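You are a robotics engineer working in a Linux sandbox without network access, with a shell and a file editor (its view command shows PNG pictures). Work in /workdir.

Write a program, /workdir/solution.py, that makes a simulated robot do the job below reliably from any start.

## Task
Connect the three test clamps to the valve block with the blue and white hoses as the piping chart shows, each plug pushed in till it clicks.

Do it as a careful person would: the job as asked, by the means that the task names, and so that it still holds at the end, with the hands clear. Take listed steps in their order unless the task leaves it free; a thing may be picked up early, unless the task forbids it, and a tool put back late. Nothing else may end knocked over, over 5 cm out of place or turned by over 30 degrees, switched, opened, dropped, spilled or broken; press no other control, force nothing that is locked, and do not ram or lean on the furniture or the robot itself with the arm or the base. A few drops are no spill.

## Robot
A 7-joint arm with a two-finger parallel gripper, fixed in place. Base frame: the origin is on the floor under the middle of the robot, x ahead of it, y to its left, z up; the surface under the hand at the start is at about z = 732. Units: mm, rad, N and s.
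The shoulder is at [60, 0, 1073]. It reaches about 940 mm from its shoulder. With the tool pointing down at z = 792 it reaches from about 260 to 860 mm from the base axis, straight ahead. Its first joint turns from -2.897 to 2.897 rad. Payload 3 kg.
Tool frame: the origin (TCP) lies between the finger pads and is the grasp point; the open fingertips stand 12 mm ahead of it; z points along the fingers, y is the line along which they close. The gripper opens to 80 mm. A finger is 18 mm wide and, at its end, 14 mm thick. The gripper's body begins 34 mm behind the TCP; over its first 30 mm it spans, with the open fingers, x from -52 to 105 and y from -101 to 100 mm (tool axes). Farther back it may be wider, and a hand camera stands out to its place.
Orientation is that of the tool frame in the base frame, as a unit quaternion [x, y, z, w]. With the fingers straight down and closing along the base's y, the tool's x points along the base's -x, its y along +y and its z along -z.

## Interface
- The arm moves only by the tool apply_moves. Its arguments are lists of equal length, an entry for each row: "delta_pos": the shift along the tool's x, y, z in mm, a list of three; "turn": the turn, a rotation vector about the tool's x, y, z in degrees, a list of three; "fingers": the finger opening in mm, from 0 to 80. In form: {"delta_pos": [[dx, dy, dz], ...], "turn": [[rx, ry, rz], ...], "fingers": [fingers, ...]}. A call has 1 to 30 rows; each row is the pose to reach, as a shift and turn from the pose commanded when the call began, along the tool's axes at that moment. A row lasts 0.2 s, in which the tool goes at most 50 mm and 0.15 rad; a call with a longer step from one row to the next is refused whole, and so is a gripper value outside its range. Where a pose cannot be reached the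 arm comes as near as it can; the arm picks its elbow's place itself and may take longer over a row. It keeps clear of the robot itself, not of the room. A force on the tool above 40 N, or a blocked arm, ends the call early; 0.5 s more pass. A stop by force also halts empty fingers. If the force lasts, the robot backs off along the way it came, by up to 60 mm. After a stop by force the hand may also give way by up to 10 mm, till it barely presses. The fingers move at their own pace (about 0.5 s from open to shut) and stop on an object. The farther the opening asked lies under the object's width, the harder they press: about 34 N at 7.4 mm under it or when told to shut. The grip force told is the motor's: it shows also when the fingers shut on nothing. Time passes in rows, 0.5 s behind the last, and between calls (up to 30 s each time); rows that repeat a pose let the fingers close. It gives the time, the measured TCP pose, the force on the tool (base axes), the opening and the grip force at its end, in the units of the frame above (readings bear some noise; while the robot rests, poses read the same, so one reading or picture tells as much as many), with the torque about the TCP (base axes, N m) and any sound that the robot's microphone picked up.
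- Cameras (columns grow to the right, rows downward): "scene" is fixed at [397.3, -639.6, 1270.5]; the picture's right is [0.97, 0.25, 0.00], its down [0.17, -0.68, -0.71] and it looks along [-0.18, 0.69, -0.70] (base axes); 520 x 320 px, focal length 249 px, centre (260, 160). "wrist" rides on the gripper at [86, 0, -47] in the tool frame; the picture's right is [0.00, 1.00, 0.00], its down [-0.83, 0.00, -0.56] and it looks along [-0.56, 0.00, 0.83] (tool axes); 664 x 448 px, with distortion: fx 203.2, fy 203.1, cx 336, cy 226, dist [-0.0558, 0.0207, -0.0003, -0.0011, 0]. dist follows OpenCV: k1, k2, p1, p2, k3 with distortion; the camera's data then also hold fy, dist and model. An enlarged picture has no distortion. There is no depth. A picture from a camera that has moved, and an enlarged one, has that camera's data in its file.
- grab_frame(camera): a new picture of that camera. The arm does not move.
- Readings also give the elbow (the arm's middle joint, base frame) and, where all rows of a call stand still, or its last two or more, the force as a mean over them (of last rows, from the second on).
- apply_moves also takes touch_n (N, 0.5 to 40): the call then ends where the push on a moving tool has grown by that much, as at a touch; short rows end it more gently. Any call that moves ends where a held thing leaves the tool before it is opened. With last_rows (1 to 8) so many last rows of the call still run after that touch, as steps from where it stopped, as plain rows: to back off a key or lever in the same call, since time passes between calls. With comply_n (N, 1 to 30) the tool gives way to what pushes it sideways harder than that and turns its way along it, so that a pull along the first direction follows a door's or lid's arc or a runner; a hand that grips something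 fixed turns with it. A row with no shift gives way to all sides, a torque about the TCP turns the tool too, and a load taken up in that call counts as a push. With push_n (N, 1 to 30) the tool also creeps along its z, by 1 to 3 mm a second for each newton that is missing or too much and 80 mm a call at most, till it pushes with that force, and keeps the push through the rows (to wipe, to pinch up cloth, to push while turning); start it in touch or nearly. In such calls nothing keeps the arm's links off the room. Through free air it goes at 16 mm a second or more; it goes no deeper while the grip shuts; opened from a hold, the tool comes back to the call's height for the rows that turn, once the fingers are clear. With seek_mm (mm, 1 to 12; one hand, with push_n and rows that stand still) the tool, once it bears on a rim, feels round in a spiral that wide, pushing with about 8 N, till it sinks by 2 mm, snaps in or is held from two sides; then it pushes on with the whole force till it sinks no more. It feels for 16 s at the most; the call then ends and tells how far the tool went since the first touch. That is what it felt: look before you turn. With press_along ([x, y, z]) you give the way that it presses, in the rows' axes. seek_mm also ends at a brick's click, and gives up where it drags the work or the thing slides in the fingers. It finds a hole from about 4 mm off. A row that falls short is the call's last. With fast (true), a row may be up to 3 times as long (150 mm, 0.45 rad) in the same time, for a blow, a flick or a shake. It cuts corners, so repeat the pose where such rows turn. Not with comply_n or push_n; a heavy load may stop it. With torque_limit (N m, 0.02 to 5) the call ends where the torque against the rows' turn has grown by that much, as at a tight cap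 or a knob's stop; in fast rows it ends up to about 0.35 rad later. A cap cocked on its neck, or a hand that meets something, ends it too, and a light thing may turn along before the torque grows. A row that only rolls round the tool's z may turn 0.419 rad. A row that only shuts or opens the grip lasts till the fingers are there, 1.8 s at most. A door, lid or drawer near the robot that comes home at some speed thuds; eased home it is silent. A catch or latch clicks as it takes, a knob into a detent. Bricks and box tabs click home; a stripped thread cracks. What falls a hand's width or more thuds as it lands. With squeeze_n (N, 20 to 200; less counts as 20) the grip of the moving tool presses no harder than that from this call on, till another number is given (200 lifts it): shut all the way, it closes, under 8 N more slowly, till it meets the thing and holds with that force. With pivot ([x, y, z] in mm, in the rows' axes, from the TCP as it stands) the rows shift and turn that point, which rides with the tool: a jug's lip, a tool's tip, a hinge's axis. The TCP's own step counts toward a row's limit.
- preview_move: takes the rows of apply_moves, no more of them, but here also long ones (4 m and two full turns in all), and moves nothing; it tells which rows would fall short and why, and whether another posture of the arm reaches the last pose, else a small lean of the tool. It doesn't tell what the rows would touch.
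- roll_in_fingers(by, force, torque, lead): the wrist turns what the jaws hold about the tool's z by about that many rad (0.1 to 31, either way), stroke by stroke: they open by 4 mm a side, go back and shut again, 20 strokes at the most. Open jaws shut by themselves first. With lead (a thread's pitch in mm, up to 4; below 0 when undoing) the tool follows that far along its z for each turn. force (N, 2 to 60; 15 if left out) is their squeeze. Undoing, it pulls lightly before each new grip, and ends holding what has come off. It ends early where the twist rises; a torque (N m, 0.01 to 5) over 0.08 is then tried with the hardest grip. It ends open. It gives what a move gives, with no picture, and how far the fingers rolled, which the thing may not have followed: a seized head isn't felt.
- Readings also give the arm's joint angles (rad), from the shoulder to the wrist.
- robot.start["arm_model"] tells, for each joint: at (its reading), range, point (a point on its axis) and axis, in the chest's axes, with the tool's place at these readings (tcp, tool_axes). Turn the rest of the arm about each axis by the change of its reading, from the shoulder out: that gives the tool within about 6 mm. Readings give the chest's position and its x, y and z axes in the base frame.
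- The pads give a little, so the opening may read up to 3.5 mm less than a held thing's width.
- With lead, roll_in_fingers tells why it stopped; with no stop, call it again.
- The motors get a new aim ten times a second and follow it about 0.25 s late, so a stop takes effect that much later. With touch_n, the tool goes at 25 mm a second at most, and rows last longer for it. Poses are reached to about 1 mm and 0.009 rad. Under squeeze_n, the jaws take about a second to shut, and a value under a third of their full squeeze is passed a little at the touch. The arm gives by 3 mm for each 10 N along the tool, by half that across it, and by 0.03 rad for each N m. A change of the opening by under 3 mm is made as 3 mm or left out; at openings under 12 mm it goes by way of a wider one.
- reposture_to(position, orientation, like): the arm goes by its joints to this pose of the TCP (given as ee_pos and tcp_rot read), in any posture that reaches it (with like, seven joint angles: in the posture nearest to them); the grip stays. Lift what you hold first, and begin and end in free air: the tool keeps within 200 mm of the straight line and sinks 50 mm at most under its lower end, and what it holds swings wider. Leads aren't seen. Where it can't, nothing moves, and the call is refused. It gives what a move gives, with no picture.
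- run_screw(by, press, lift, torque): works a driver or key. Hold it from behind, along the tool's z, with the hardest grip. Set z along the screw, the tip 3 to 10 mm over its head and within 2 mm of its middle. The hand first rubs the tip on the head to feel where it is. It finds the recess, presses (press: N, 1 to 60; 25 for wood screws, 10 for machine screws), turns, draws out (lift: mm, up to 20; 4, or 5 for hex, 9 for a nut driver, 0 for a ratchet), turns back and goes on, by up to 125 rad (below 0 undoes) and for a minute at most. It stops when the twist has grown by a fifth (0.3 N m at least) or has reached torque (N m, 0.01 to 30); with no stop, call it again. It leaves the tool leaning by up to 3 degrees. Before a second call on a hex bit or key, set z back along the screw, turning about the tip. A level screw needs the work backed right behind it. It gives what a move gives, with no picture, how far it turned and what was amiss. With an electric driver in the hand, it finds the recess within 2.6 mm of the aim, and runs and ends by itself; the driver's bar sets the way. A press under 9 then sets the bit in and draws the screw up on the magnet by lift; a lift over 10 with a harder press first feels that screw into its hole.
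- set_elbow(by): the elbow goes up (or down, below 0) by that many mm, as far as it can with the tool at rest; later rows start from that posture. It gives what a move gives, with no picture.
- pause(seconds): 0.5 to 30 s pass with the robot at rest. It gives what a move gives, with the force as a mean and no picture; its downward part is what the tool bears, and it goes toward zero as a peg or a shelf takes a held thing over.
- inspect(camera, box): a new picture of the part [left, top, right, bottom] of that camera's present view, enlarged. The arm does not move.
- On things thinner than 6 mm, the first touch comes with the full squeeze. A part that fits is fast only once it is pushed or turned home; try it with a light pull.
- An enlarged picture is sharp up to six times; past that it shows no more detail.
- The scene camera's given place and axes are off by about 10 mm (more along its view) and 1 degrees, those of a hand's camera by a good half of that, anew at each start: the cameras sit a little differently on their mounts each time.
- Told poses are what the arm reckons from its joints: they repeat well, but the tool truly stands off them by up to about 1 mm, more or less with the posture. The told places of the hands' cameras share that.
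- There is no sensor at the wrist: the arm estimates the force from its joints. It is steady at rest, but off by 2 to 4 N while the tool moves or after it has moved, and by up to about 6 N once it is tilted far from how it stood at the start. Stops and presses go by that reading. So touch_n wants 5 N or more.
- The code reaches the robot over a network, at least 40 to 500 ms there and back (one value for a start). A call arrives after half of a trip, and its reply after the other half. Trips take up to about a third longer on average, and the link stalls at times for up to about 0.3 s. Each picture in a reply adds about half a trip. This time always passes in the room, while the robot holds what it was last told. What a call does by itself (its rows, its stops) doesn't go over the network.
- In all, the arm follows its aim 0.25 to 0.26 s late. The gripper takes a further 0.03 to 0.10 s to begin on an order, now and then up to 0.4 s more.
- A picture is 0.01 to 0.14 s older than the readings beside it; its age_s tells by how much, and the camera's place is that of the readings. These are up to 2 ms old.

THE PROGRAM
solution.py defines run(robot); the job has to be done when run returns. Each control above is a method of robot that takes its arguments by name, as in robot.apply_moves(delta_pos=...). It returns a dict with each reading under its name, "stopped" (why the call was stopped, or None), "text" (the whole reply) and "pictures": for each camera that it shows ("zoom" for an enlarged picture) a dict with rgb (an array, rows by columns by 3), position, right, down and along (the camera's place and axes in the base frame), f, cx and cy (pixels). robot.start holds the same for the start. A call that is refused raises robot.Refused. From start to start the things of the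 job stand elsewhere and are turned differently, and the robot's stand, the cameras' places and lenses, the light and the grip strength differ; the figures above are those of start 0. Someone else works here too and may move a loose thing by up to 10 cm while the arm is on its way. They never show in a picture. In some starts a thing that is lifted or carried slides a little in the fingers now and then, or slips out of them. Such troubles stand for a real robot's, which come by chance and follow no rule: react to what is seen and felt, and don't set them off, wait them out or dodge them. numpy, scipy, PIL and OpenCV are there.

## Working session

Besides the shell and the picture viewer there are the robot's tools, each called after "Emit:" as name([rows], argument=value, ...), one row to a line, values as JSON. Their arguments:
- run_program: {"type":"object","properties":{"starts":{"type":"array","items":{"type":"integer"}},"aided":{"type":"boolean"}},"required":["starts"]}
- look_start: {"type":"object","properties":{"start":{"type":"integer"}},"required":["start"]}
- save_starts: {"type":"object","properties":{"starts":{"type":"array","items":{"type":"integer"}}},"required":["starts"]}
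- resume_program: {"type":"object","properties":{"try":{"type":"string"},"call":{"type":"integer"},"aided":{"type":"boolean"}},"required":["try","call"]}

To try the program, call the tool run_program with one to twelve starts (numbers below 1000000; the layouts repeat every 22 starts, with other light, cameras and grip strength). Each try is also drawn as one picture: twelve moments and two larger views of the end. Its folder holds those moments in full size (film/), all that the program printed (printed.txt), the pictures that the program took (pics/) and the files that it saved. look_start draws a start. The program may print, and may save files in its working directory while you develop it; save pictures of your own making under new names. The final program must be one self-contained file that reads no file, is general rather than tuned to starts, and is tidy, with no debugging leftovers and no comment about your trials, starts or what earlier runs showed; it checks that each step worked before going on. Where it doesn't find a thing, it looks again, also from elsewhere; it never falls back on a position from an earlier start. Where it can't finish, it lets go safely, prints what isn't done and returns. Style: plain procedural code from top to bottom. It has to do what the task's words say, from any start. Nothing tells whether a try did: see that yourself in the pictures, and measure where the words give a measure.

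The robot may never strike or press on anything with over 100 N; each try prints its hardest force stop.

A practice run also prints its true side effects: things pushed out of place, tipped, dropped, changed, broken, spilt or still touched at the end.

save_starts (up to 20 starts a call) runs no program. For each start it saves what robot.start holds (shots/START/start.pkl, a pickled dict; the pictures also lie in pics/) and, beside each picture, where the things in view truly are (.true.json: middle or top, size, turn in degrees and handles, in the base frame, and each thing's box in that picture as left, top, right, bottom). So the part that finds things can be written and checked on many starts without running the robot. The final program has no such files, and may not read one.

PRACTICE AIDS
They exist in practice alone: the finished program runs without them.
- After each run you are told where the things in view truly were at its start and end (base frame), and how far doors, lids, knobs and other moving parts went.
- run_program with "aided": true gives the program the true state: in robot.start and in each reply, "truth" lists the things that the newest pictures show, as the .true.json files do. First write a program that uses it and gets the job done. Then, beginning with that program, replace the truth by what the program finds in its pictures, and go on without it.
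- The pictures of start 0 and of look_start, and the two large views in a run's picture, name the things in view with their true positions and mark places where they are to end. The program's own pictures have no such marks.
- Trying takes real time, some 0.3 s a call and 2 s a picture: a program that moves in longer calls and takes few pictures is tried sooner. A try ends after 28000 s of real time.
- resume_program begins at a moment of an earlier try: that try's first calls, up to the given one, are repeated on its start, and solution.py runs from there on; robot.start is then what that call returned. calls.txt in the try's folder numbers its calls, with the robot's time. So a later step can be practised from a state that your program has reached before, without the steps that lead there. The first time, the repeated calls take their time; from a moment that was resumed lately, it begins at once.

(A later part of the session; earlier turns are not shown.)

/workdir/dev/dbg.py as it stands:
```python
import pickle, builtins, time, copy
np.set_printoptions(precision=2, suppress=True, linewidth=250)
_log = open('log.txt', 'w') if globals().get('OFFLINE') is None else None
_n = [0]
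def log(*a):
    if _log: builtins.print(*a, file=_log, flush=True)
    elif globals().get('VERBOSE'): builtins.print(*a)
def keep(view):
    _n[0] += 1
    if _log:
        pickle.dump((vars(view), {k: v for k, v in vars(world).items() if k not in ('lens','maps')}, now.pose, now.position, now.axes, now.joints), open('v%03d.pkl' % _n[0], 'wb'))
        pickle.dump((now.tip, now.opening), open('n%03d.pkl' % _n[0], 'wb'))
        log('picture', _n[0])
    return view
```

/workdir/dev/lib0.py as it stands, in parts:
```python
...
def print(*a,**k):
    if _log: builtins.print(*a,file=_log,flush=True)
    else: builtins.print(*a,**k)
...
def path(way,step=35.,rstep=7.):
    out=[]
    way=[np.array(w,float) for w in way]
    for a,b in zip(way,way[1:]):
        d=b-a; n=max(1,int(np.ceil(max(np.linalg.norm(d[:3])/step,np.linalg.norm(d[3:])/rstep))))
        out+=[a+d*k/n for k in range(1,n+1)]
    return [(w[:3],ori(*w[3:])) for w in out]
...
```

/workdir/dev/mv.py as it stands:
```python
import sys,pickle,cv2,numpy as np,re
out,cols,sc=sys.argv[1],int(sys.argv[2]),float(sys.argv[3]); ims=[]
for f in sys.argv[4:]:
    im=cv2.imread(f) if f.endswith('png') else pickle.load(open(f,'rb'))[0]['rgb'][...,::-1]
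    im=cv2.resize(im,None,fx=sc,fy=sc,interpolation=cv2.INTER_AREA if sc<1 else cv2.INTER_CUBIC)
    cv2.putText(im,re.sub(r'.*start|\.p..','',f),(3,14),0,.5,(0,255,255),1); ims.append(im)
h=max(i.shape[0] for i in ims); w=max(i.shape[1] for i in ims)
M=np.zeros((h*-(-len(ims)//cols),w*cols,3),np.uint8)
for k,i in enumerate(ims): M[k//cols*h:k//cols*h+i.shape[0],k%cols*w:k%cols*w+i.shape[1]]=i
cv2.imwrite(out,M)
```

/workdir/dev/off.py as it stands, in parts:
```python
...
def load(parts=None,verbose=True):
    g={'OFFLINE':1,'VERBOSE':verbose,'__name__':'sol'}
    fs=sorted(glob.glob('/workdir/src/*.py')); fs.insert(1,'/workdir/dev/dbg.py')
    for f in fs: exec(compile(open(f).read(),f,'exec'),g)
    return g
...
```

View /workdir/v/a.png

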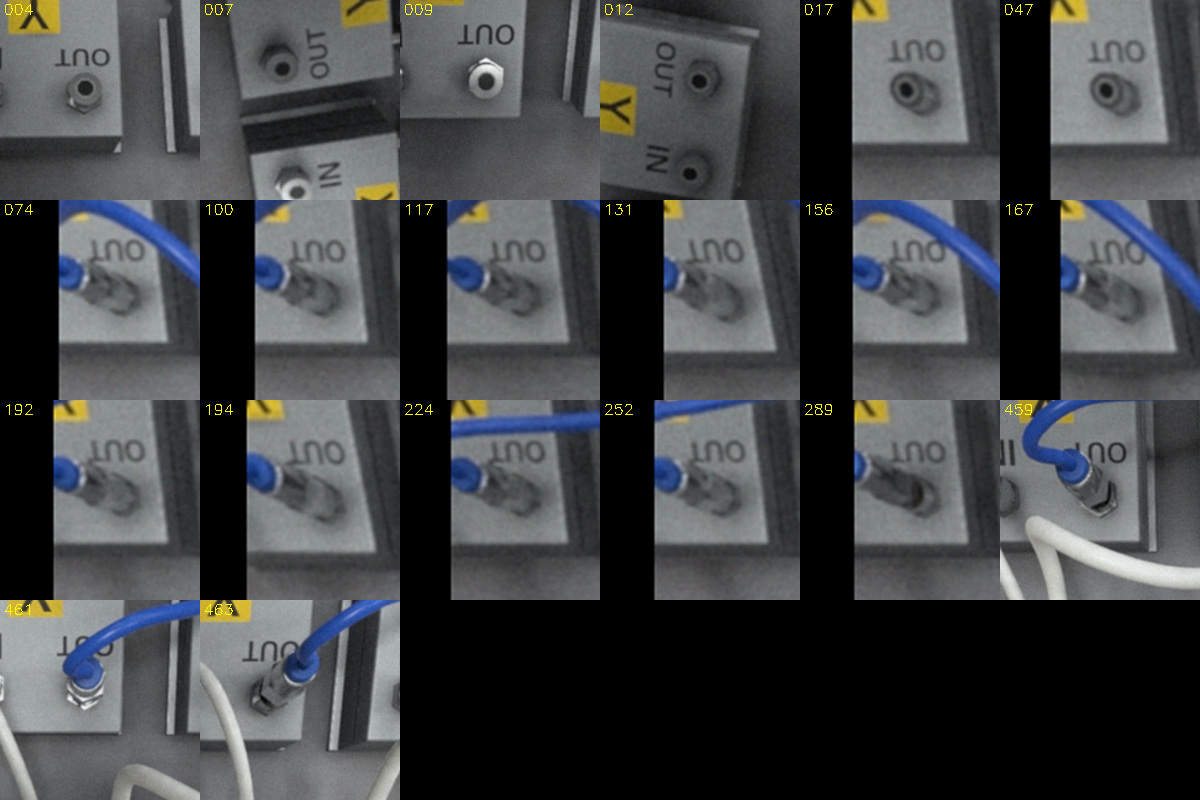

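```bash
cd /workdir; R=runs/049_start885; sed -n 225,251p $R/calls.txt | paste -s -d'|'; grep -h "heard" runs/04[17]*/log.txt runs/038*/log.txt | grep "^heard" | sort | uniq -c; grep -n "HOOKED" -B2 -A6 runs/047*/log.txt | cut -c1-260 | head -60
cat > solution.py <<'E'
def run(robot):
    print(robot.start["text"])
    print({k:v for k,v in robot.start.items() if k not in ("text","pictures","arm_model")})
E
```

```text
225 595.2 s inspect|226 602.6 s apply_moves|227 609.1 s apply_moves|228 613.2 s apply_moves|229 613.5 s inspect|230 616.1 s apply_moves|231 618.0 s apply_moves|232 619.7 s apply_moves|233 621.0 s apply_moves|234 622.3 s apply_moves|235 623.4 s apply_moves|236 624.9 s apply_moves|237 626.5 s apply_moves|238 627.8 s apply_moves|239 628.9 s apply_moves|240 630.4 s apply_moves|241 631.4 s apply_moves|242 632.3 s apply_moves|243 633.8 s apply_moves|244 638.5 s apply_moves|245 639.7 s pause|246 641.0 s apply_moves|247 646.8 s apply_moves|248 655.1 s apply_moves|249 661.2 s reposture_to|250 661.4 s inspect|251 667.3 s apply_moves
     34 heard pop
      1 heard pop, thud
    437 heard snap
     10 heard thud
runs/047_start663/log.txt-853-send 8 t 941.1 to [ 443.    237.    870.56 -125.13  -40.7     0.  ] err [ -0.2   -0.2  -56.76] F [-2.8 -1.   6.6] w 14.6 q [ 0.62  0.26 -0.07  2.53  2.44  0.42 -2.77] stopped in row 3: the force on the tool changed by as much as w
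runs/047_start663/log.txt-854-send 3 t 943.7 to [ 437.35  234.98  827.66 -125.51  -40.94    0.02] err [ 0.75  0.22 -3.36] F [ 0.2  -0.47 -1.49] w 14.6 q [ 0.62  0.22 -0.06  2.55  2.42  0.4  -2.75]  
runs/047_start663/log.txt:855:HOOKED [-2.4  -0.8   6.1  -0.07  0.41  0.17] [-2.6  -0.33  7.59] [-0.18  0.1   0.09] 12.58744228634098 9.776598430052575
runs/047_start663/log.txt-856-send 5 t 946.2 to [ 429.25  233.96  870.56 -125.51  -40.94    0.02] err [ 1.05  0.34 -2.86] F [ 0.1 -0.3 -1.8] w 14.6 q [ 0.63  0.07 -0.03  2.61  2.31  0.32 -2.61]  
runs/047_start663/log.txt-857-picture 77
runs/047_start663/log.txt-858-held 38.8 0.1 -12.4 (-8.1) lean -0.7 clear 0.85 width 14.6
runs/047_start663/log.txt-859-send 10 t 949.3 to [440.88 234.16 829.36 234.87 -43.     0.  ] err [ 0.42 -0.06 -3.36] F [ 0.51  1.33 -0.44] w 14.6 q [ 0.6   0.22 -0.06  2.56  2.41  0.44 -2.76]  
runs/047_start663/log.txt-860-send 1 t 950.2 to [440.88 234.16 825.86 234.87 -43.     0.  ] err [ 0.52  0.04 -2.86] F [0.2 0.7 0.2] w 14.6 q [ 0.6   0.23 -0.06  2.56  2.42  0.45 -2.77]  
runs/047_start663/log.txt-861-send 4 t 951.7 to [426.7  220.05 825.86 234.87 -43.     0.  ] err [ 1.1   0.15 -3.36] F [-0.3  0.6 -0.7] w 14.6 q [ 0.59  0.19 -0.07  2.62  2.42  0.47 -2.8 ]  
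--
runs/047_start666/log.txt-83-send 9 t 72.0 to [525.3  167.9  870.84 -60.24 -39.99   0.  ] err [  0.2    0.   -70.14] F [-0.7  0.1  2.1] w 14.4 q [-0.05  0.5   0.23  2.19  0.73  0.88 -2.52] stopped in row 3: the force on the tool changed by as much as was asked
runs/047_start666/log.txt-84-send 3 t 74.5 to [527.12 156.58 810.4  -60.08 -40.15   0.03] err [0.18 1.82 1.5 ] F [1.24 5.07 1.01] w 14.4 q [-0.07  0.47  0.22  2.2   0.72  0.91 -2.53]  
runs/047_start666/log.txt:85:HOOKED [ 0.2  -1.4   1.2  -0.01 -0.37  0.  ] [-1.04 -6.47  0.19] [-0.12  0.08  0.24] -124.54915645479609 53.59564550848918
runs/047_start666/log.txt-86-send 8 t 78.2 to [523.15 131.9  870.84 -60.08 -40.15   0.03] err [-1.05  1.6   0.16] F [-1.1  0.5  1.1] w 14.4 q [-0.11  0.32  0.2   2.24  0.67  1.03 -2.48]  
runs/047_start666/log.txt-87-picture 12
runs/047_start666/log.txt-88-held 39.6 -0.9 -17.9 (-6.7) lean -18.6 clear 0.85 width 14.4
runs/047_start666/log.txt-89-send 20 t 87.1 to [455.47 289.34 965.84 -60.24 -40.97   0.  ] err [-0.97  1.86 -0.34] F [-2.3 -1.1 -0.1] w 14.4 q [ 0.06  0.05  0.38  2.35  0.84  1.01 -2.21]  
runs/047_start666/log.txt-90-picture 13
runs/047_start666/log.txt-91-held 39.8 -1.0 -19.7 (-6.7) lean -17.9 clear 0.93 width 14.4
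--
runs/047_start666/log.txt-231-send 23 t 250.8 to [ 494.55   69.36  985.84 -115.24  -44.7     0.  ] err [   4.85   14.24 -148.64] F [-0.5  7.3  1.4] w 29.2 q [-0.18  0.21  0.23  2.57  1.65  0.63 -2.62] stopped in row 9: the force on the tool changed by as much 
runs/047_start666/log.txt-232-send 3 t 253.4 to [ 498.27   98.5   838.52 -115.31  -45.1     0.02] err [ 0.13 -3.8  -1.02] F [-1.8   0.24  2.17] w 29.2 q [-0.16  0.21  0.25  2.57  1.68  0.61 -2.62]  
runs/047_start666/log.txt:233:HOOKED [-0.6   7.9   0.7   0.17 -0.45 -0.31] [ 1.2   7.66 -1.47] [ 0.24 -0.03 -0.17] 163.68709756660112 26.324911384464606
runs/047_start666/log.txt-234-send 17 t 259.1 to [ 502.07  122.77  985.84 -115.31  -45.1     0.02] err [ -0.87  -0.87 -53.74] F [-3.1  3.9 -3.8] w 29.2 q [-0.12 -0.08  0.28  2.64  1.53  0.65 -2.29] stopped in row 13: the force on the tool changed by as much as
runs/047_start666/log.txt-235-send 3 t 261.6 to [ 493.4   131.55  923.68 -115.91  -45.99    0.19] err [ 0.8  -2.65  1.02] F [ 0.91 -0.29  1.84] w 29.2 q [-0.11 -0.07  0.29  2.65  1.53  0.63 -2.3 ]  
runs/047_start666/log.txt:236:HOOKED [-3.8   4.7  -4.1   0.47 -0.5  -0.54] [-4.71  4.99 -5.94] [ 0.49 -0.39 -0.65] 97.73519031233009 -21.055859387788413
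runs/047_start666/log.txt-237-send 13 t 267.1 to [ 523.98  194.52  985.84 -115.91  -45.99    0.19] err [-0.08 -1.02 -0.84] F [0.2 0.2 2. ] w 29.2 q [-0.03 -0.11  0.36  2.54  1.43  0.57 -2.01]  
runs/047_start666/log.txt-238-===== 1B Y IN white 1B
runs/047_start666/log.txt-239-way 8 of 24 cost 2.7 step 0.24 margin 0.50 ends [-0.05  0.37  0.69  1.49 -0.01  1.67  0.65]
runs/047_start666/log.txt-240-send 21 t 272.1 to [ 548.    319.84 1125.18 -180.24   22.      0.  ] err [-0.6   2.36 -3.88] F [-1.21  0.82  1.27] w 29.2 q [ 0.    0.39  0.64  1.47 -0.02  1.69  0.64]  
runs/047_start666/log.txt-241-elbow 274.1 [0.49 0.31 0.03 1.48 0.18 1.69 0.52] [-0.2   0.66  0.62] None
runs/047_start666/log.txt-242-picture 24
--
runs/047_start671/log.txt-187-send 23 t 193.5 to [372.31 396.96 985.52 -69.88 -47.     0.  ] err [  -9.11   13.14 -148.22] F [-1.2  4.3 -1.1] w 28.3 q [ 0.48  0.35  0.31  2.38  1.52  0.64 -2.53] stopped in row 9: the force on the tool changed by as much as was
runs/047_start671/log.txt-188-send 3 t 196.1 to [358.81 424.37 835.84 -70.28 -47.73  -0.28] err [ 1.99 -1.87  0.16] F [ 1.79 -0.5   0.06] w 28.3 q [ 0.5   0.36  0.33  2.36  1.53  0.62 -2.52]  
runs/047_start671/log.txt:189:HOOKED [-1.2   3.9  -0.4   0.38  0.3   0.06] [-2.99  4.4  -0.46] [ 0.01  0.17 -0.15] 107.85138493213752 1.1974271350051462
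runs/047_start671/log.txt-190-send 17 t 202.0 to [344.81 444.97 985.52 -70.28 -47.73  -0.28] err [ -2.21   0.93 -46.62] F [ 0.9  0.1 -2.8] w 28.3 q [ 0.52  0.1   0.36  2.42  1.46  0.68 -2.26] stopped in row 14: the force on the tool changed by as much as was a
runs/047_start671/log.txt-191-send 3 t 204.6 to [344.94 448.24 924.27 -71.26 -49.63  -0.39] err [ 1.06 -1.54  0.23] F [1.3  0.49 0.36] w 28.3 q [ 0.52  0.14  0.36  2.41  1.45  0.67 -2.28]  
runs/047_start671/log.txt:192:HOOKED [ 0.4   0.4  -2.5   0.49  0.24  0.05] [-0.9  -0.09 -2.86] [ 0.23  0.23 -0.14] 107.90665547991269 48.951346223817865
runs/047_start671/log.txt-193-send 13 t 210.1 to [322.45 514.53 985.52 -71.26 -49.63  -0.39] err [-0.35 -0.73 -0.82] F [ 1.6  0.8 -0.2] w 28.3 q [ 0.59  0.11  0.42  2.3   1.37  0.61 -2.04]  
runs/047_start671/log.txt-194-===== 1B Y IN white 1B
runs/047_start671/log.txt-195-way 8 of 24 cost 2.8 step 0.24 margin 0.73 ends [0.99 0.56 0.37 1.14 0.01 1.8  0.56]
runs/047_start671/log.txt-196-send 21 t 215.1 to [ 231.    613.02 1125.04 -134.88   22.      0.  ] err [-1.7   0.78 -3.24] F [ 1.61 -1.08  0.68] w 28.3 q [ 1.01  0.57  0.36  1.13 -0.01  1.81  0.56]  
runs/047_start671/log.txt-197-picture 22
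runs/047_start671/log.txt-198-  plug white [ 46.86 331.86   8.  ] yaw 123 score 2.9 len 340 False inf
--
runs/047_start673/log.txt-392-send 22 t 411.6 to [191.66 455.98 985.54 -24.98 -43.     0.  ] err [ -3.66   0.72 -47.84] F [-2.2  1.4 -2. ] w 28.5 q [ 0.42  0.1   0.65  2.41  0.94  0.97 -2.32] stopped in row 19: the force on the tool changed by as much as was a
runs/047_start673/log.txt-393-send 3 t 413.8 to [178.04 464.85 930.   -24.67 -45.03   0.15] err [ 0.76 -0.05  0.6 ] F [-0.71 -0.53  1.11] w 28.5 q [ 0.44  0.12  0.67  2.41  0.94  0.92 -2.3 ]  
runs/047_start673/log.txt:394:HOOKED [-2.2   1.8  -1.7   0.26  0.25  0.28] [-1.49  2.33 -2.81] [-0.2   0.41  0.23] 82.09541493380324 93.2551959139821
runs/047_start673/log.txt-395-send 13 t 417.8 to [114.07 436.42 985.54 -24.67 -45.03   0.15] err [  0.43   0.28 -44.14] F [-0.3  2.9 -4.2] w 28.5 q [ 0.49 -0.07  0.72  2.56  1.12  0.97 -2.36] stopped in row 10: the force on the tool changed by as much as was a
runs/047_start673/log.txt-396-send 3 t 420.1 to [115.3  446.6  930.16 -23.66 -45.6    0.32] err [ 0.6  -0.2   1.44] F [-0.61  0.78  0.36] w 28.5 q [ 0.5  -0.01  0.73  2.54  1.1   0.91 -2.33]  
runs/047_start673/log.txt:397:HOOKED [ 0.3   3.7  -4.2   0.58  0.37  0.53] [ 0.91  2.92 -4.56] [0.48 0.56 0.51] 160.33122760913471 -46.519162025283165
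runs/047_start673/log.txt-398-send 13 t 422.8 to [ 51.18 474.69 985.54 -23.66 -45.6    0.32] err [ 27.32  -9.99 -49.04] F [ 1.9  0.3 -5.3] w 28.5 q [ 0.55  0.    0.78  2.53  1.18  0.87 -2.32] stopped in row 6: the force on the tool changed by as much as was as
runs/047_start673/log.txt-399-send 3 t 425.1 to [ 83.36 464.12 922.32 -24.14 -46.08   0.41] err [-0.46 -1.12  2.48] F [-0.21  1.03 -0.72] w 28.5 q [ 0.55  0.03  0.78  2.53  1.16  0.82 -2.31]  
runs/047_start673/log.txt:400:HOOKED [ 2.5  -0.3  -7.3   0.55  0.51  0.35] [ 2.71 -1.33 -6.58] [ 0.46  0.48 -0.01] 95.36330046945706 -28.072162450699324
runs/047_start673/log.txt-401-way 0 of 18 cost -41.2 step 0.15 margin 0.51 ends [ 0.3  -0.47  0.98  2.43  1.01  1.19 -1.99]
runs/047_start673/log.txt-402-SHRUG -90.0
runs/047_start673/log.txt-403-send 30 t 434.0 to [  83.36  464.12 1045.54  -24.14  -66.      0.  ] err [-3.76  1.78  2.76] F [-0.7 -0.7 -1. ] w 28.5 q [ 0.34 -0.24  0.81  2.49  1.36  1.38 -2.31]  
runs/047_start673/log.txt-404-send 9 t 436.4 to [  83.36  464.12 1045.54  -24.14  -30.      0.  ] err [-3.36  1.68  3.16] F [-1.2  1.1  0.8] w 28.5 q [ 0.31 -0.48  0.98  2.42  0.99  1.18 -1.95]  
runs/047_start673/log.txt-405-===== X OUT 2A blue X OUT
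```

Emit:
resume_program(try="049_start885", call=244)

```text
start 885: the program ran to its end; ended at 639 s after 0 calls; force stops 0; side effects: blue line is still touched; picture: runs/050_start885/film.png
truly, at the start (base frame, mm): blue test hose middle [523.0, 298.0, 724.0]; blue hose plug middle [577.0, 259.0, 728.0], turned -161.0 degrees; blue hose plug middle [587.0, 218.0, 728.0], turned -168.0 degrees; blue test hose middle [362.0, 516.0, 724.0]; blue hose plug middle [468.0, 557.0, 728.0], turned -170.0 degrees; blue hose plug middle [475.0, 515.0, 728.0], turned -171.0 degrees; blue test hose middle [344.0, -205.0, 724.0]; blue hose plug middle [457.0, -208.0, 728.0], turned 168.0 degrees; blue hose plug middle [449.0, -249.0, 728.0], turned 168.0 degrees; white test hose middle [471.0, 469.0, 724.0]; white hose plug middle [587.0, 451.0, 728.0], turned 142.0 degrees; white hose plug middle [561.0, 418.0, 728.0], turned 141.0 degrees; white test hose middle [474.0, -103.0, 724.0]; white hose plug middle [583.0, -76.0, 728.0], turned 152.0 degrees; white hose plug middle [562.0, -112.0, 728.0], turned 148.0 degrees; white test hose middle [326.0, -391.0, 724.0]
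truly, at the end (base frame, mm): blue test hose middle [431.0, 223.0, 829.0]; blue hose plug middle [338.0, 242.0, 794.0], turned -154.0 degrees; blue hose plug middle [472.0, 124.0, 783.0], turned 65.0 degrees; blue test hose middle [358.0, 199.0, 834.0]; blue hose plug middle [472.0, 224.0, 783.0], turned -43.0 degrees; blue hose plug middle [336.0, 123.0, 801.0], turned -39.0 degrees; blue test hose middle [344.0, -205.0, 724.0]; blue hose plug middle [457.0, -208.0, 728.0], turned 168.0 degrees; blue hose plug middle [449.0, -249.0, 728.0], turned 168.0 degrees; white test hose middle [421.0, 116.0, 845.0]; white hose plug middle [472.0, 176.0, 783.0], turned -109.0 degrees; white hose plug middle [338.0, 76.0, 794.0], turned 140.0 degrees; white test hose middle [474.0, -103.0, 724.0]; white hose plug middle [583.0, -76.0, 728.0], turned 152.0 degrees; white hose plug middle [562.0, -112.0, 728.0], turned 148.0 degrees; white test hose middle [311.0, 312.0, 780.0]
clock: 638.5
ee_pos: [315.4, 135.1, 869.8]
tcp_rot: [-0.533, 0.76, 0.213, 0.304]
force: [0.2, 3.0, -1.3]
ft_torque: [-0.21, -0.01, -0.21]
gripper_width: 29.4
grip_force: 0.5
joint angles: [1.325, -0.557, -1.07, 3.028, 1.888, 0.15, -2.869]
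elbow: [97.8, -147.0, 1361.9]
joints allow a turn about the tool's z of: [6.283, -0.698]
chest position: [0.1, 0.3, 1073.1]
chest axes: [[1.0, 0.0, -0.0001], [0.0, 1.0, -0.0003], [0.0001, 0.0003, 1.0]]
stopped in row 11: the force on the tool changed by as much as was asked; the commanded pose now lies on the row's line, as far along as the tool got
{'stopped': "stopped in row 11: the force on the tool changed by as much as was asked; the commanded pose now lies on the row's line, as far along as the tool got", 'clock': 638.5, 'ee_pos': [315.4, 135.1, 869.8], 'tcp_rot': [-0.533, 0.76, 0.213, 0.304], 'force': [0.2, 3.0, -1.3], 'ft_torque': [-0.21, -0.01, -0.21], 'gripper_width': 29.4, 'grip_force': 0.5, 'joint angles': [1.325, -0.557, -1.07, 3.028, 1.888, 0.15, -2.869], 'elbow': [97.8, -147.0, 1361.9], "joints allow a turn about the tool's z of": [6.283, -0.698], 'chest position': [0.1, 0.3, 1073.1], 'chest axes': [[1.0, 0.0, -0.0001], [0.0, 1.0, -0.0003], [0.0001, 0.0003, 1.0]], 'stopped in row 11': "the force on the tool changed by as much as was asked; the commanded pose now lies on the row's line, as far along as the tool got"}
```

```bash
cd /workdir; cat > solution.py <<'E'
def run(robot):
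    print(robot.start["text"].replace("\n", " | "))
E
```

```text
(no output)
```

Emit:
resume_program(try="049_start885", call=236)

```text
start 885: the program ran to its end; ended at 625 s after 0 calls; force stops 0; side effects: white line b is still touched; white line is still touched; blue line is still touched; picture: runs/051_start885/film.png
truly, at the start (base frame, mm): blue test hose middle [523.0, 298.0, 724.0]; blue hose plug middle [577.0, 259.0, 728.0], turned -161.0 degrees; blue hose plug middle [587.0, 218.0, 728.0], turned -168.0 degrees; blue test hose middle [362.0, 516.0, 724.0]; blue hose plug middle [468.0, 557.0, 728.0], turned -170.0 degrees; blue hose plug middle [475.0, 515.0, 728.0], turned -171.0 degrees; blue test hose middle [344.0, -205.0, 724.0]; blue hose plug middle [457.0, -208.0, 728.0], turned 168.0 degrees; blue hose plug middle [449.0, -249.0, 728.0], turned 168.0 degrees; white test hose middle [471.0, 469.0, 724.0]; white hose plug middle [587.0, 451.0, 728.0], turned 142.0 degrees; white hose plug middle [561.0, 418.0, 728.0], turned 141.0 degrees; white test hose middle [474.0, -103.0, 724.0]; white hose plug middle [583.0, -76.0, 728.0], turned 152.0 degrees; white hose plug middle [562.0, -112.0, 728.0], turned 148.0 degrees; white test hose middle [326.0, -391.0, 724.0]
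truly, at the end (base frame, mm): blue test hose middle [429.0, 222.0, 824.0]; blue hose plug middle [338.0, 242.0, 794.0], turned -154.0 degrees; blue hose plug middle [472.0, 124.0, 783.0], turned 65.0 degrees; blue test hose middle [363.0, 201.0, 811.0]; blue hose plug middle [338.0, 124.0, 794.0], turned -39.0 degrees; blue test hose middle [344.0, -205.0, 724.0]; blue hose plug middle [457.0, -208.0, 728.0], turned 168.0 degrees; blue hose plug middle [449.0, -249.0, 728.0], turned 168.0 degrees; white test hose middle [413.0, 124.0, 817.0]; white hose plug middle [472.0, 176.0, 783.0], turned -109.0 degrees; white test hose middle [474.0, -103.0, 724.0]; white hose plug middle [583.0, -76.0, 728.0], turned 152.0 degrees; white hose plug middle [562.0, -112.0, 728.0], turned 148.0 degrees; white test hose middle [311.0, 313.0, 782.0]; white hose plug middle [338.0, 194.0, 798.0], turned -110.0 degrees; piping chart middle [739.0, 106.0, 853.0], turned -94.0 degrees
clock: 624.9 | ee_pos: [334.5, 184.8, 813.5] | tcp_rot: [-0.531, 0.761, 0.213, 0.306] | force: [-0.1, 6.3, 15.8] | ft_torque: [-0.29, -0.22, -0.37] | gripper_width: 14.4 | grip_force: 44.4 | joint angles: [0.51, 0.061, -0.04, 2.889, 2.218, 0.635, -2.918] | elbow: [149.8, 46.0, 1382.9] | joints allow a turn about the tool's z of: [4.887, -0.698] | chest position: [-0.2, -0.0, 1073.1] | chest axes: [[1.0, 0.0, 0.0002], [0.0, 1.0, 0.0], [-0.0002, 0.0, 1.0]]
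```

```bash
cd /workdir; R=runs/049_start891; cat > dev/plist.py <<'E'
import sys,json,glob,os,re
run=sys.argv[1]
calls=[l.split() for l in open(f'runs/{run}/calls.txt') if 'inspect' in l or 'grab_frame' in l]
fs=sorted(glob.glob(f'runs/{run}/pics/*.json'),key=lambda f:int(os.path.basename(f).split('_')[0]))[2:]
print(len(fs),len(calls))
for f,c in zip(fs,calls):
    d=json.load(open(f)); print(os.path.basename(f)[:-10],c[0],c[1],[round(x) for x in d['position']],end=' | ')
E
python3 dev/plist.py 049_start891 | cut -c1-5200
```

```text
335 335
002_ 2 1.9 [399, 186, 1200] | 004 4 4.5 [386, 376, 1085] | 007 6 8.4 [412, 283, 1046] | 009 8 12.1 [273, 272, 1049] | 012 10 16.1 [280, 406, 1051] | 014 12 20.3 [344, 342, 1100] | 017 14 24.8 [188, 568, 1200] | 021 17 35.6 [72, 686, 886] | 024 20 38.3 [78, 706, 831] | 028 23 41.2 [78, 706, 886] | 032 26 51.0 [417, 466, 896] | 047 37 78.2 [188, 569, 1201] | 050 39 85.8 [142, 652, 886] | 053 42 88.5 [136, 670, 832] | 057 45 91.4 [136, 670, 886] | 061 48 114.7 [387, 282, 930] | 075 59 143.5 [189, 568, 1200] | 078 61 151.6 [228, 662, 886] | 081 64 154.3 [248, 671, 831] | 084 67 157.2 [247, 671, 885] | 088 70 167.2 [386, 362, 893] | 108 87 205.7 [186, 573, 1198] | 111 89 210.9 [193, 623, 882] | 114 92 213.8 [173, 626, 829] | 119 96 217.7 [168, 627, 884] | 123 99 241.1 [421, 250, 931] | 136 110 267.5 [187, 567, 1200] | 150 122 302.2 [188, 568, 1200] | 160 131 328.5 [188, 569, 1200] | 171 141 354.9 [166, 577, 1200] | 175 144 365.3 [280, 645, 887] | 178 147 368.0 [286, 666, 835] | 181 150 370.9 [286, 665, 887] | 186 154 383.4 [254, 313, 897] | 198 165 410.4 [187, 569, 1201] | 200 167 414.0 [167, 576, 1201] | 207 173 439.6 [253, 316, 1095] | 210 176 448.3 [227, 308, 896] | 222 187 474.9 [188, 569, 1201] | 224 189 478.4 [166, 576, 1200] |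 240 204 517.8 [184, 567, 1203] | 253 216 547.9 [165, 575, 1200] | 255 218 553.1 [144, 578, 885] | 259 221 555.8 [128, 564, 830] | 262 224 558.7 [128, 564, 886] | 265 227 568.8 [255, 316, 895] | 285 246 595.9 [253, 316, 846] | 308 268 627.1 [253, 315, 847] | 324 283 661.6 [187, 567, 1201] | 336 294 696.4 [165, 576, 1200] | 342 300 722.6 [303, 365, 1096] | 346 303 731.2 [228, 306, 896] | 365 322 758.3 [228, 306, 846] | 382 338 797.8 [188, 569, 1200] | 394 349 833.9 [166, 576, 1201] | 400 355 860.4 [304, 366, 1097] | 404 358 869.7 [240, 307, 899] | 423 377 897.2 [239, 302, 852] | 434 387 916.7 [236, 309, 850] | 436 389 924.1 [123, 388, 943] | 454 406 965.0 [188, 568, 1201] | 456 408 971.4 [572, 187, 1202] | 458 410 980.4 [670, 333, 886] | 461 413 983.1 [676, 352, 832] | 464 416 986.0 [676, 351, 886] | 468 420 1002.2 [315, 418, 856] | 481 432 1033.2 [188, 569, 1200] | 483 434 1039.7 [23, 592, 887] | 486 437 1042.4 [13, 611, 831] | 489 440 1045.3 [13, 610, 886] | 493 443 1073.2 [425, 326, 931] | 506 456 1102.6 [187, 570, 1199] | 509 459 1110.5 [570, 187, 1200] | 511 461 1118.2 [701, 22, 887] | 514 464 1120.9 [711, 39, 832] | 517 467 1123.7 [711, 39, 886] | 522 471 1139.3 [281, 280, 896] | 535 484 1172.0 [187, 568, 1200] | 537 486 1178.3 [103, 569, 886] | 540 489 1181.2 [96, 588, 831] | 544 493 1185.2 [95, 591, 886] | 548 496 1213.5 [474, 299, 937] | 560 508 1242.8 [570, 187, 1201] | 562 510 1249.2 [188, 569, 1200] | 564 512 1255.5 [577, 166, 1201] | 566 514 1261.9 [166, 577, 1200] | 568 516 1268.2 [479, 195, 1201] | 570 518 1273.3 [196, 477, 1200] | 573 520 1278.6 [570, 188, 1201] | 575 522 1285.0 [189, 570, 1200] | 580 527 1295.5 [570, 188, 1201] | 582 529 1301.9 [188, 569, 1200] | 584 531 1308.3 [577, 165, 1200] | 586 533 1314.5 [166, 577, 1200] | 588 535 1320.8 [478, 195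, 1201] | 591 538 1327.2 [195, 476, 1201] | 593 540 1332.3 [571, 189, 1199] | 595 542 1338.7 [188, 569, 1201] | 601 547 1349.1 [571, 189, 1199] | 603 549 1355.4 [188, 569, 1201] | 605 551 1361.7 [578, 166, 1199] | 607 553 1368.0 [165, 576, 1201] | 609 555 1374.3 [480, 195, 1199] | 611 557 1379.5 [195, 477, 1201] | 613 559 1384.6 [572, 189, 1199] | 615 561 1391.0 [188, 568, 1200] | 620 566 1401.5 [572, 189, 1199] | 622 568 1407.9 [188, 569, 1200] | 624 570 1414.3 [578, 166, 1199] | 627 572 1420.6 [165, 576, 1200] | 629 574 1427.0 [479, 195, 1199] | 631 576 1432.2 [195, 477, 1200] | 633 578 1437.4 [571, 188, 1199] | 635 580 1443.8 [187, 569, 1200] | 640 585 1454.4 [571, 189, 1199] | 642 587 1460.5 [187, 568, 1200] | 644 589 1466.9 [578, 167, 1199] | 646 591 1473.2 [165, 576, 1200] | 648 593 1479.5 [479, 195, 1199] | 650 595 1484.6 [194, 476, 1200] | 652 597 1489.8 [570, 189, 1198] | 655 599 1496.2 [186, 568, 1200] | 660 604 1506.8 [570, 189, 1198] | 662 606 1513.2 [187, 568, 1201] | 664 608 1519.3 [578, 166, 1199] | 666 610 1525.6 [165, 576, 1200] | 668 612 1531.9 [479, 195, 1198] | 670 614 1537.1 [194, 477, 1200] | 672 616 1542.3 [570, 188, 1198] | 674 618 1548.7 [187, 569, 1200] | 679 623 1559.2 [570, 189, 1198] | 681 625 1565.6 [187, 568, 1200] | 683 627 1571.8 [578, 167, 1198] | 686 629 1578.0 [164, 576, 1200] | 688 631 1584.2 [479, 196, 1199] | 690 633 1589.4 [194, 477, 1200] | 692 635 1594.5 [571, 189, 1199] | 694 637 1600.8 [186, 569, 1200] | 699 642 1611.2 [570, 189, 1198] | 701 644 1617.6 [187, 568, 1200] | 703 646 1623.9 [576, 166, 1198] | 705 648 1629.9 [164, 577, 1200] | 707 650 1636.0 [478, 196, 1198] | 709 652 1640.8 [194, 476, 1200] | 711 654 1645.8 [570, 189, 1198] | 713 656 1651.9 [186, 568, 1200] | 719 661 1662.4 [570, 189, 1199] | 721 663 1668.7 [186, 569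, 1200] | 723 665 1674.8 [577, 168, 1199] | 725 667 1681.2 [164, 577, 1200] | 727 669 1687.2 [478, 196, 1198] | 729 671 1692.4 [194, 477, 1200] | 731 673 1697.6 [570, 189, 1198] | 733 675 1703.7 [186, 569, 1200] | 738 680 1714.3 [570, 189, 1199] | 740 682 1720.3 [186, 569, 1200] | 742 684 1726.6 [577, 167, 1198] | 745 687 1734.0 [165, 577, 1201] | 
```

```bash
cd /workdir; R=runs/049_start891/pics; python3 dev/mv.py v/a.png 4 0.55 $R/{136,150,160,171,198,222,240,253,324,336,382,394,454,481,562,575}_zoom.png; ls $R | tail -8
```

```text
991_zoom.json
991_zoom.png
993_zoom.json
993_zoom.png
995_zoom.json
995_zoom.png
997_zoom.json
997_zoom.png
```

View /workdir/v/a.png

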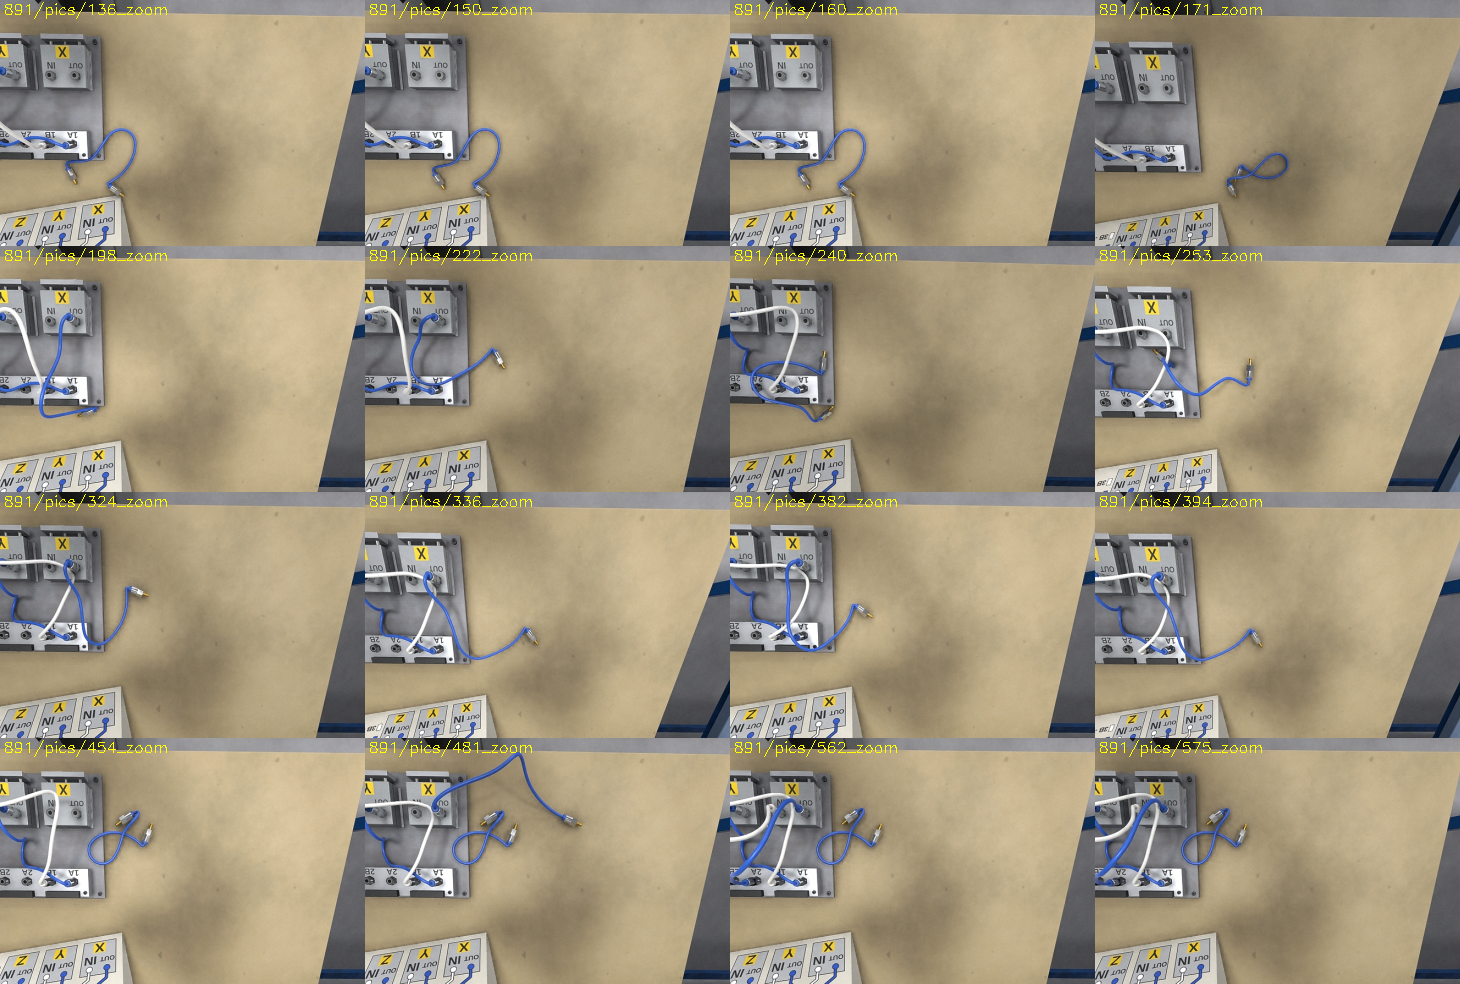

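```bash
cd /workdir; ls; wc -l src/*; cat mkfinal.sh; cat mk.sh; ./mkfinal.sh; wc solution.py; ls runs | tail -30
```

```text
__pycache__
dev
mk.sh
mkfinal.sh
pics
runs
shots
solution.py
src
start0
v
  156 src/a_base.py
   81 src/b_cam.py
   99 src/c_plate.py
   35 src/d_chart.py
  125 src/d_hose.py
   44 src/d_tip.py
  101 src/e_arm.py
  188 src/f_plan.py
  619 src/g_job.py
 1448 total
#!/bin/bash
cd /workdir; cat src/*.py | grep -v '#DBG$' > solution.py; python3 -m py_compile solution.py
#!/bin/bash
# dev build
cd /workdir; cat src/a_base.py dev/dbg.py $(ls src/*.py | tail -n +2) "$@" > solution.py; python3 -m py_compile solution.py
 1414  9004 70211 solution.py
044_start336
045_start336
046_start336
047_start660
047_start661
047_start663
047_start666
047_start668
047_start670
047_start671
047_start673
047_start676
047_start678
047_start680
047_start681
048_start671
049_start880
049_start882
049_start884
049_start885
049_start887
049_start889
049_start891
049_start892
049_start894
049_start895
049_start897
049_start899
050_start885
051_start885
```

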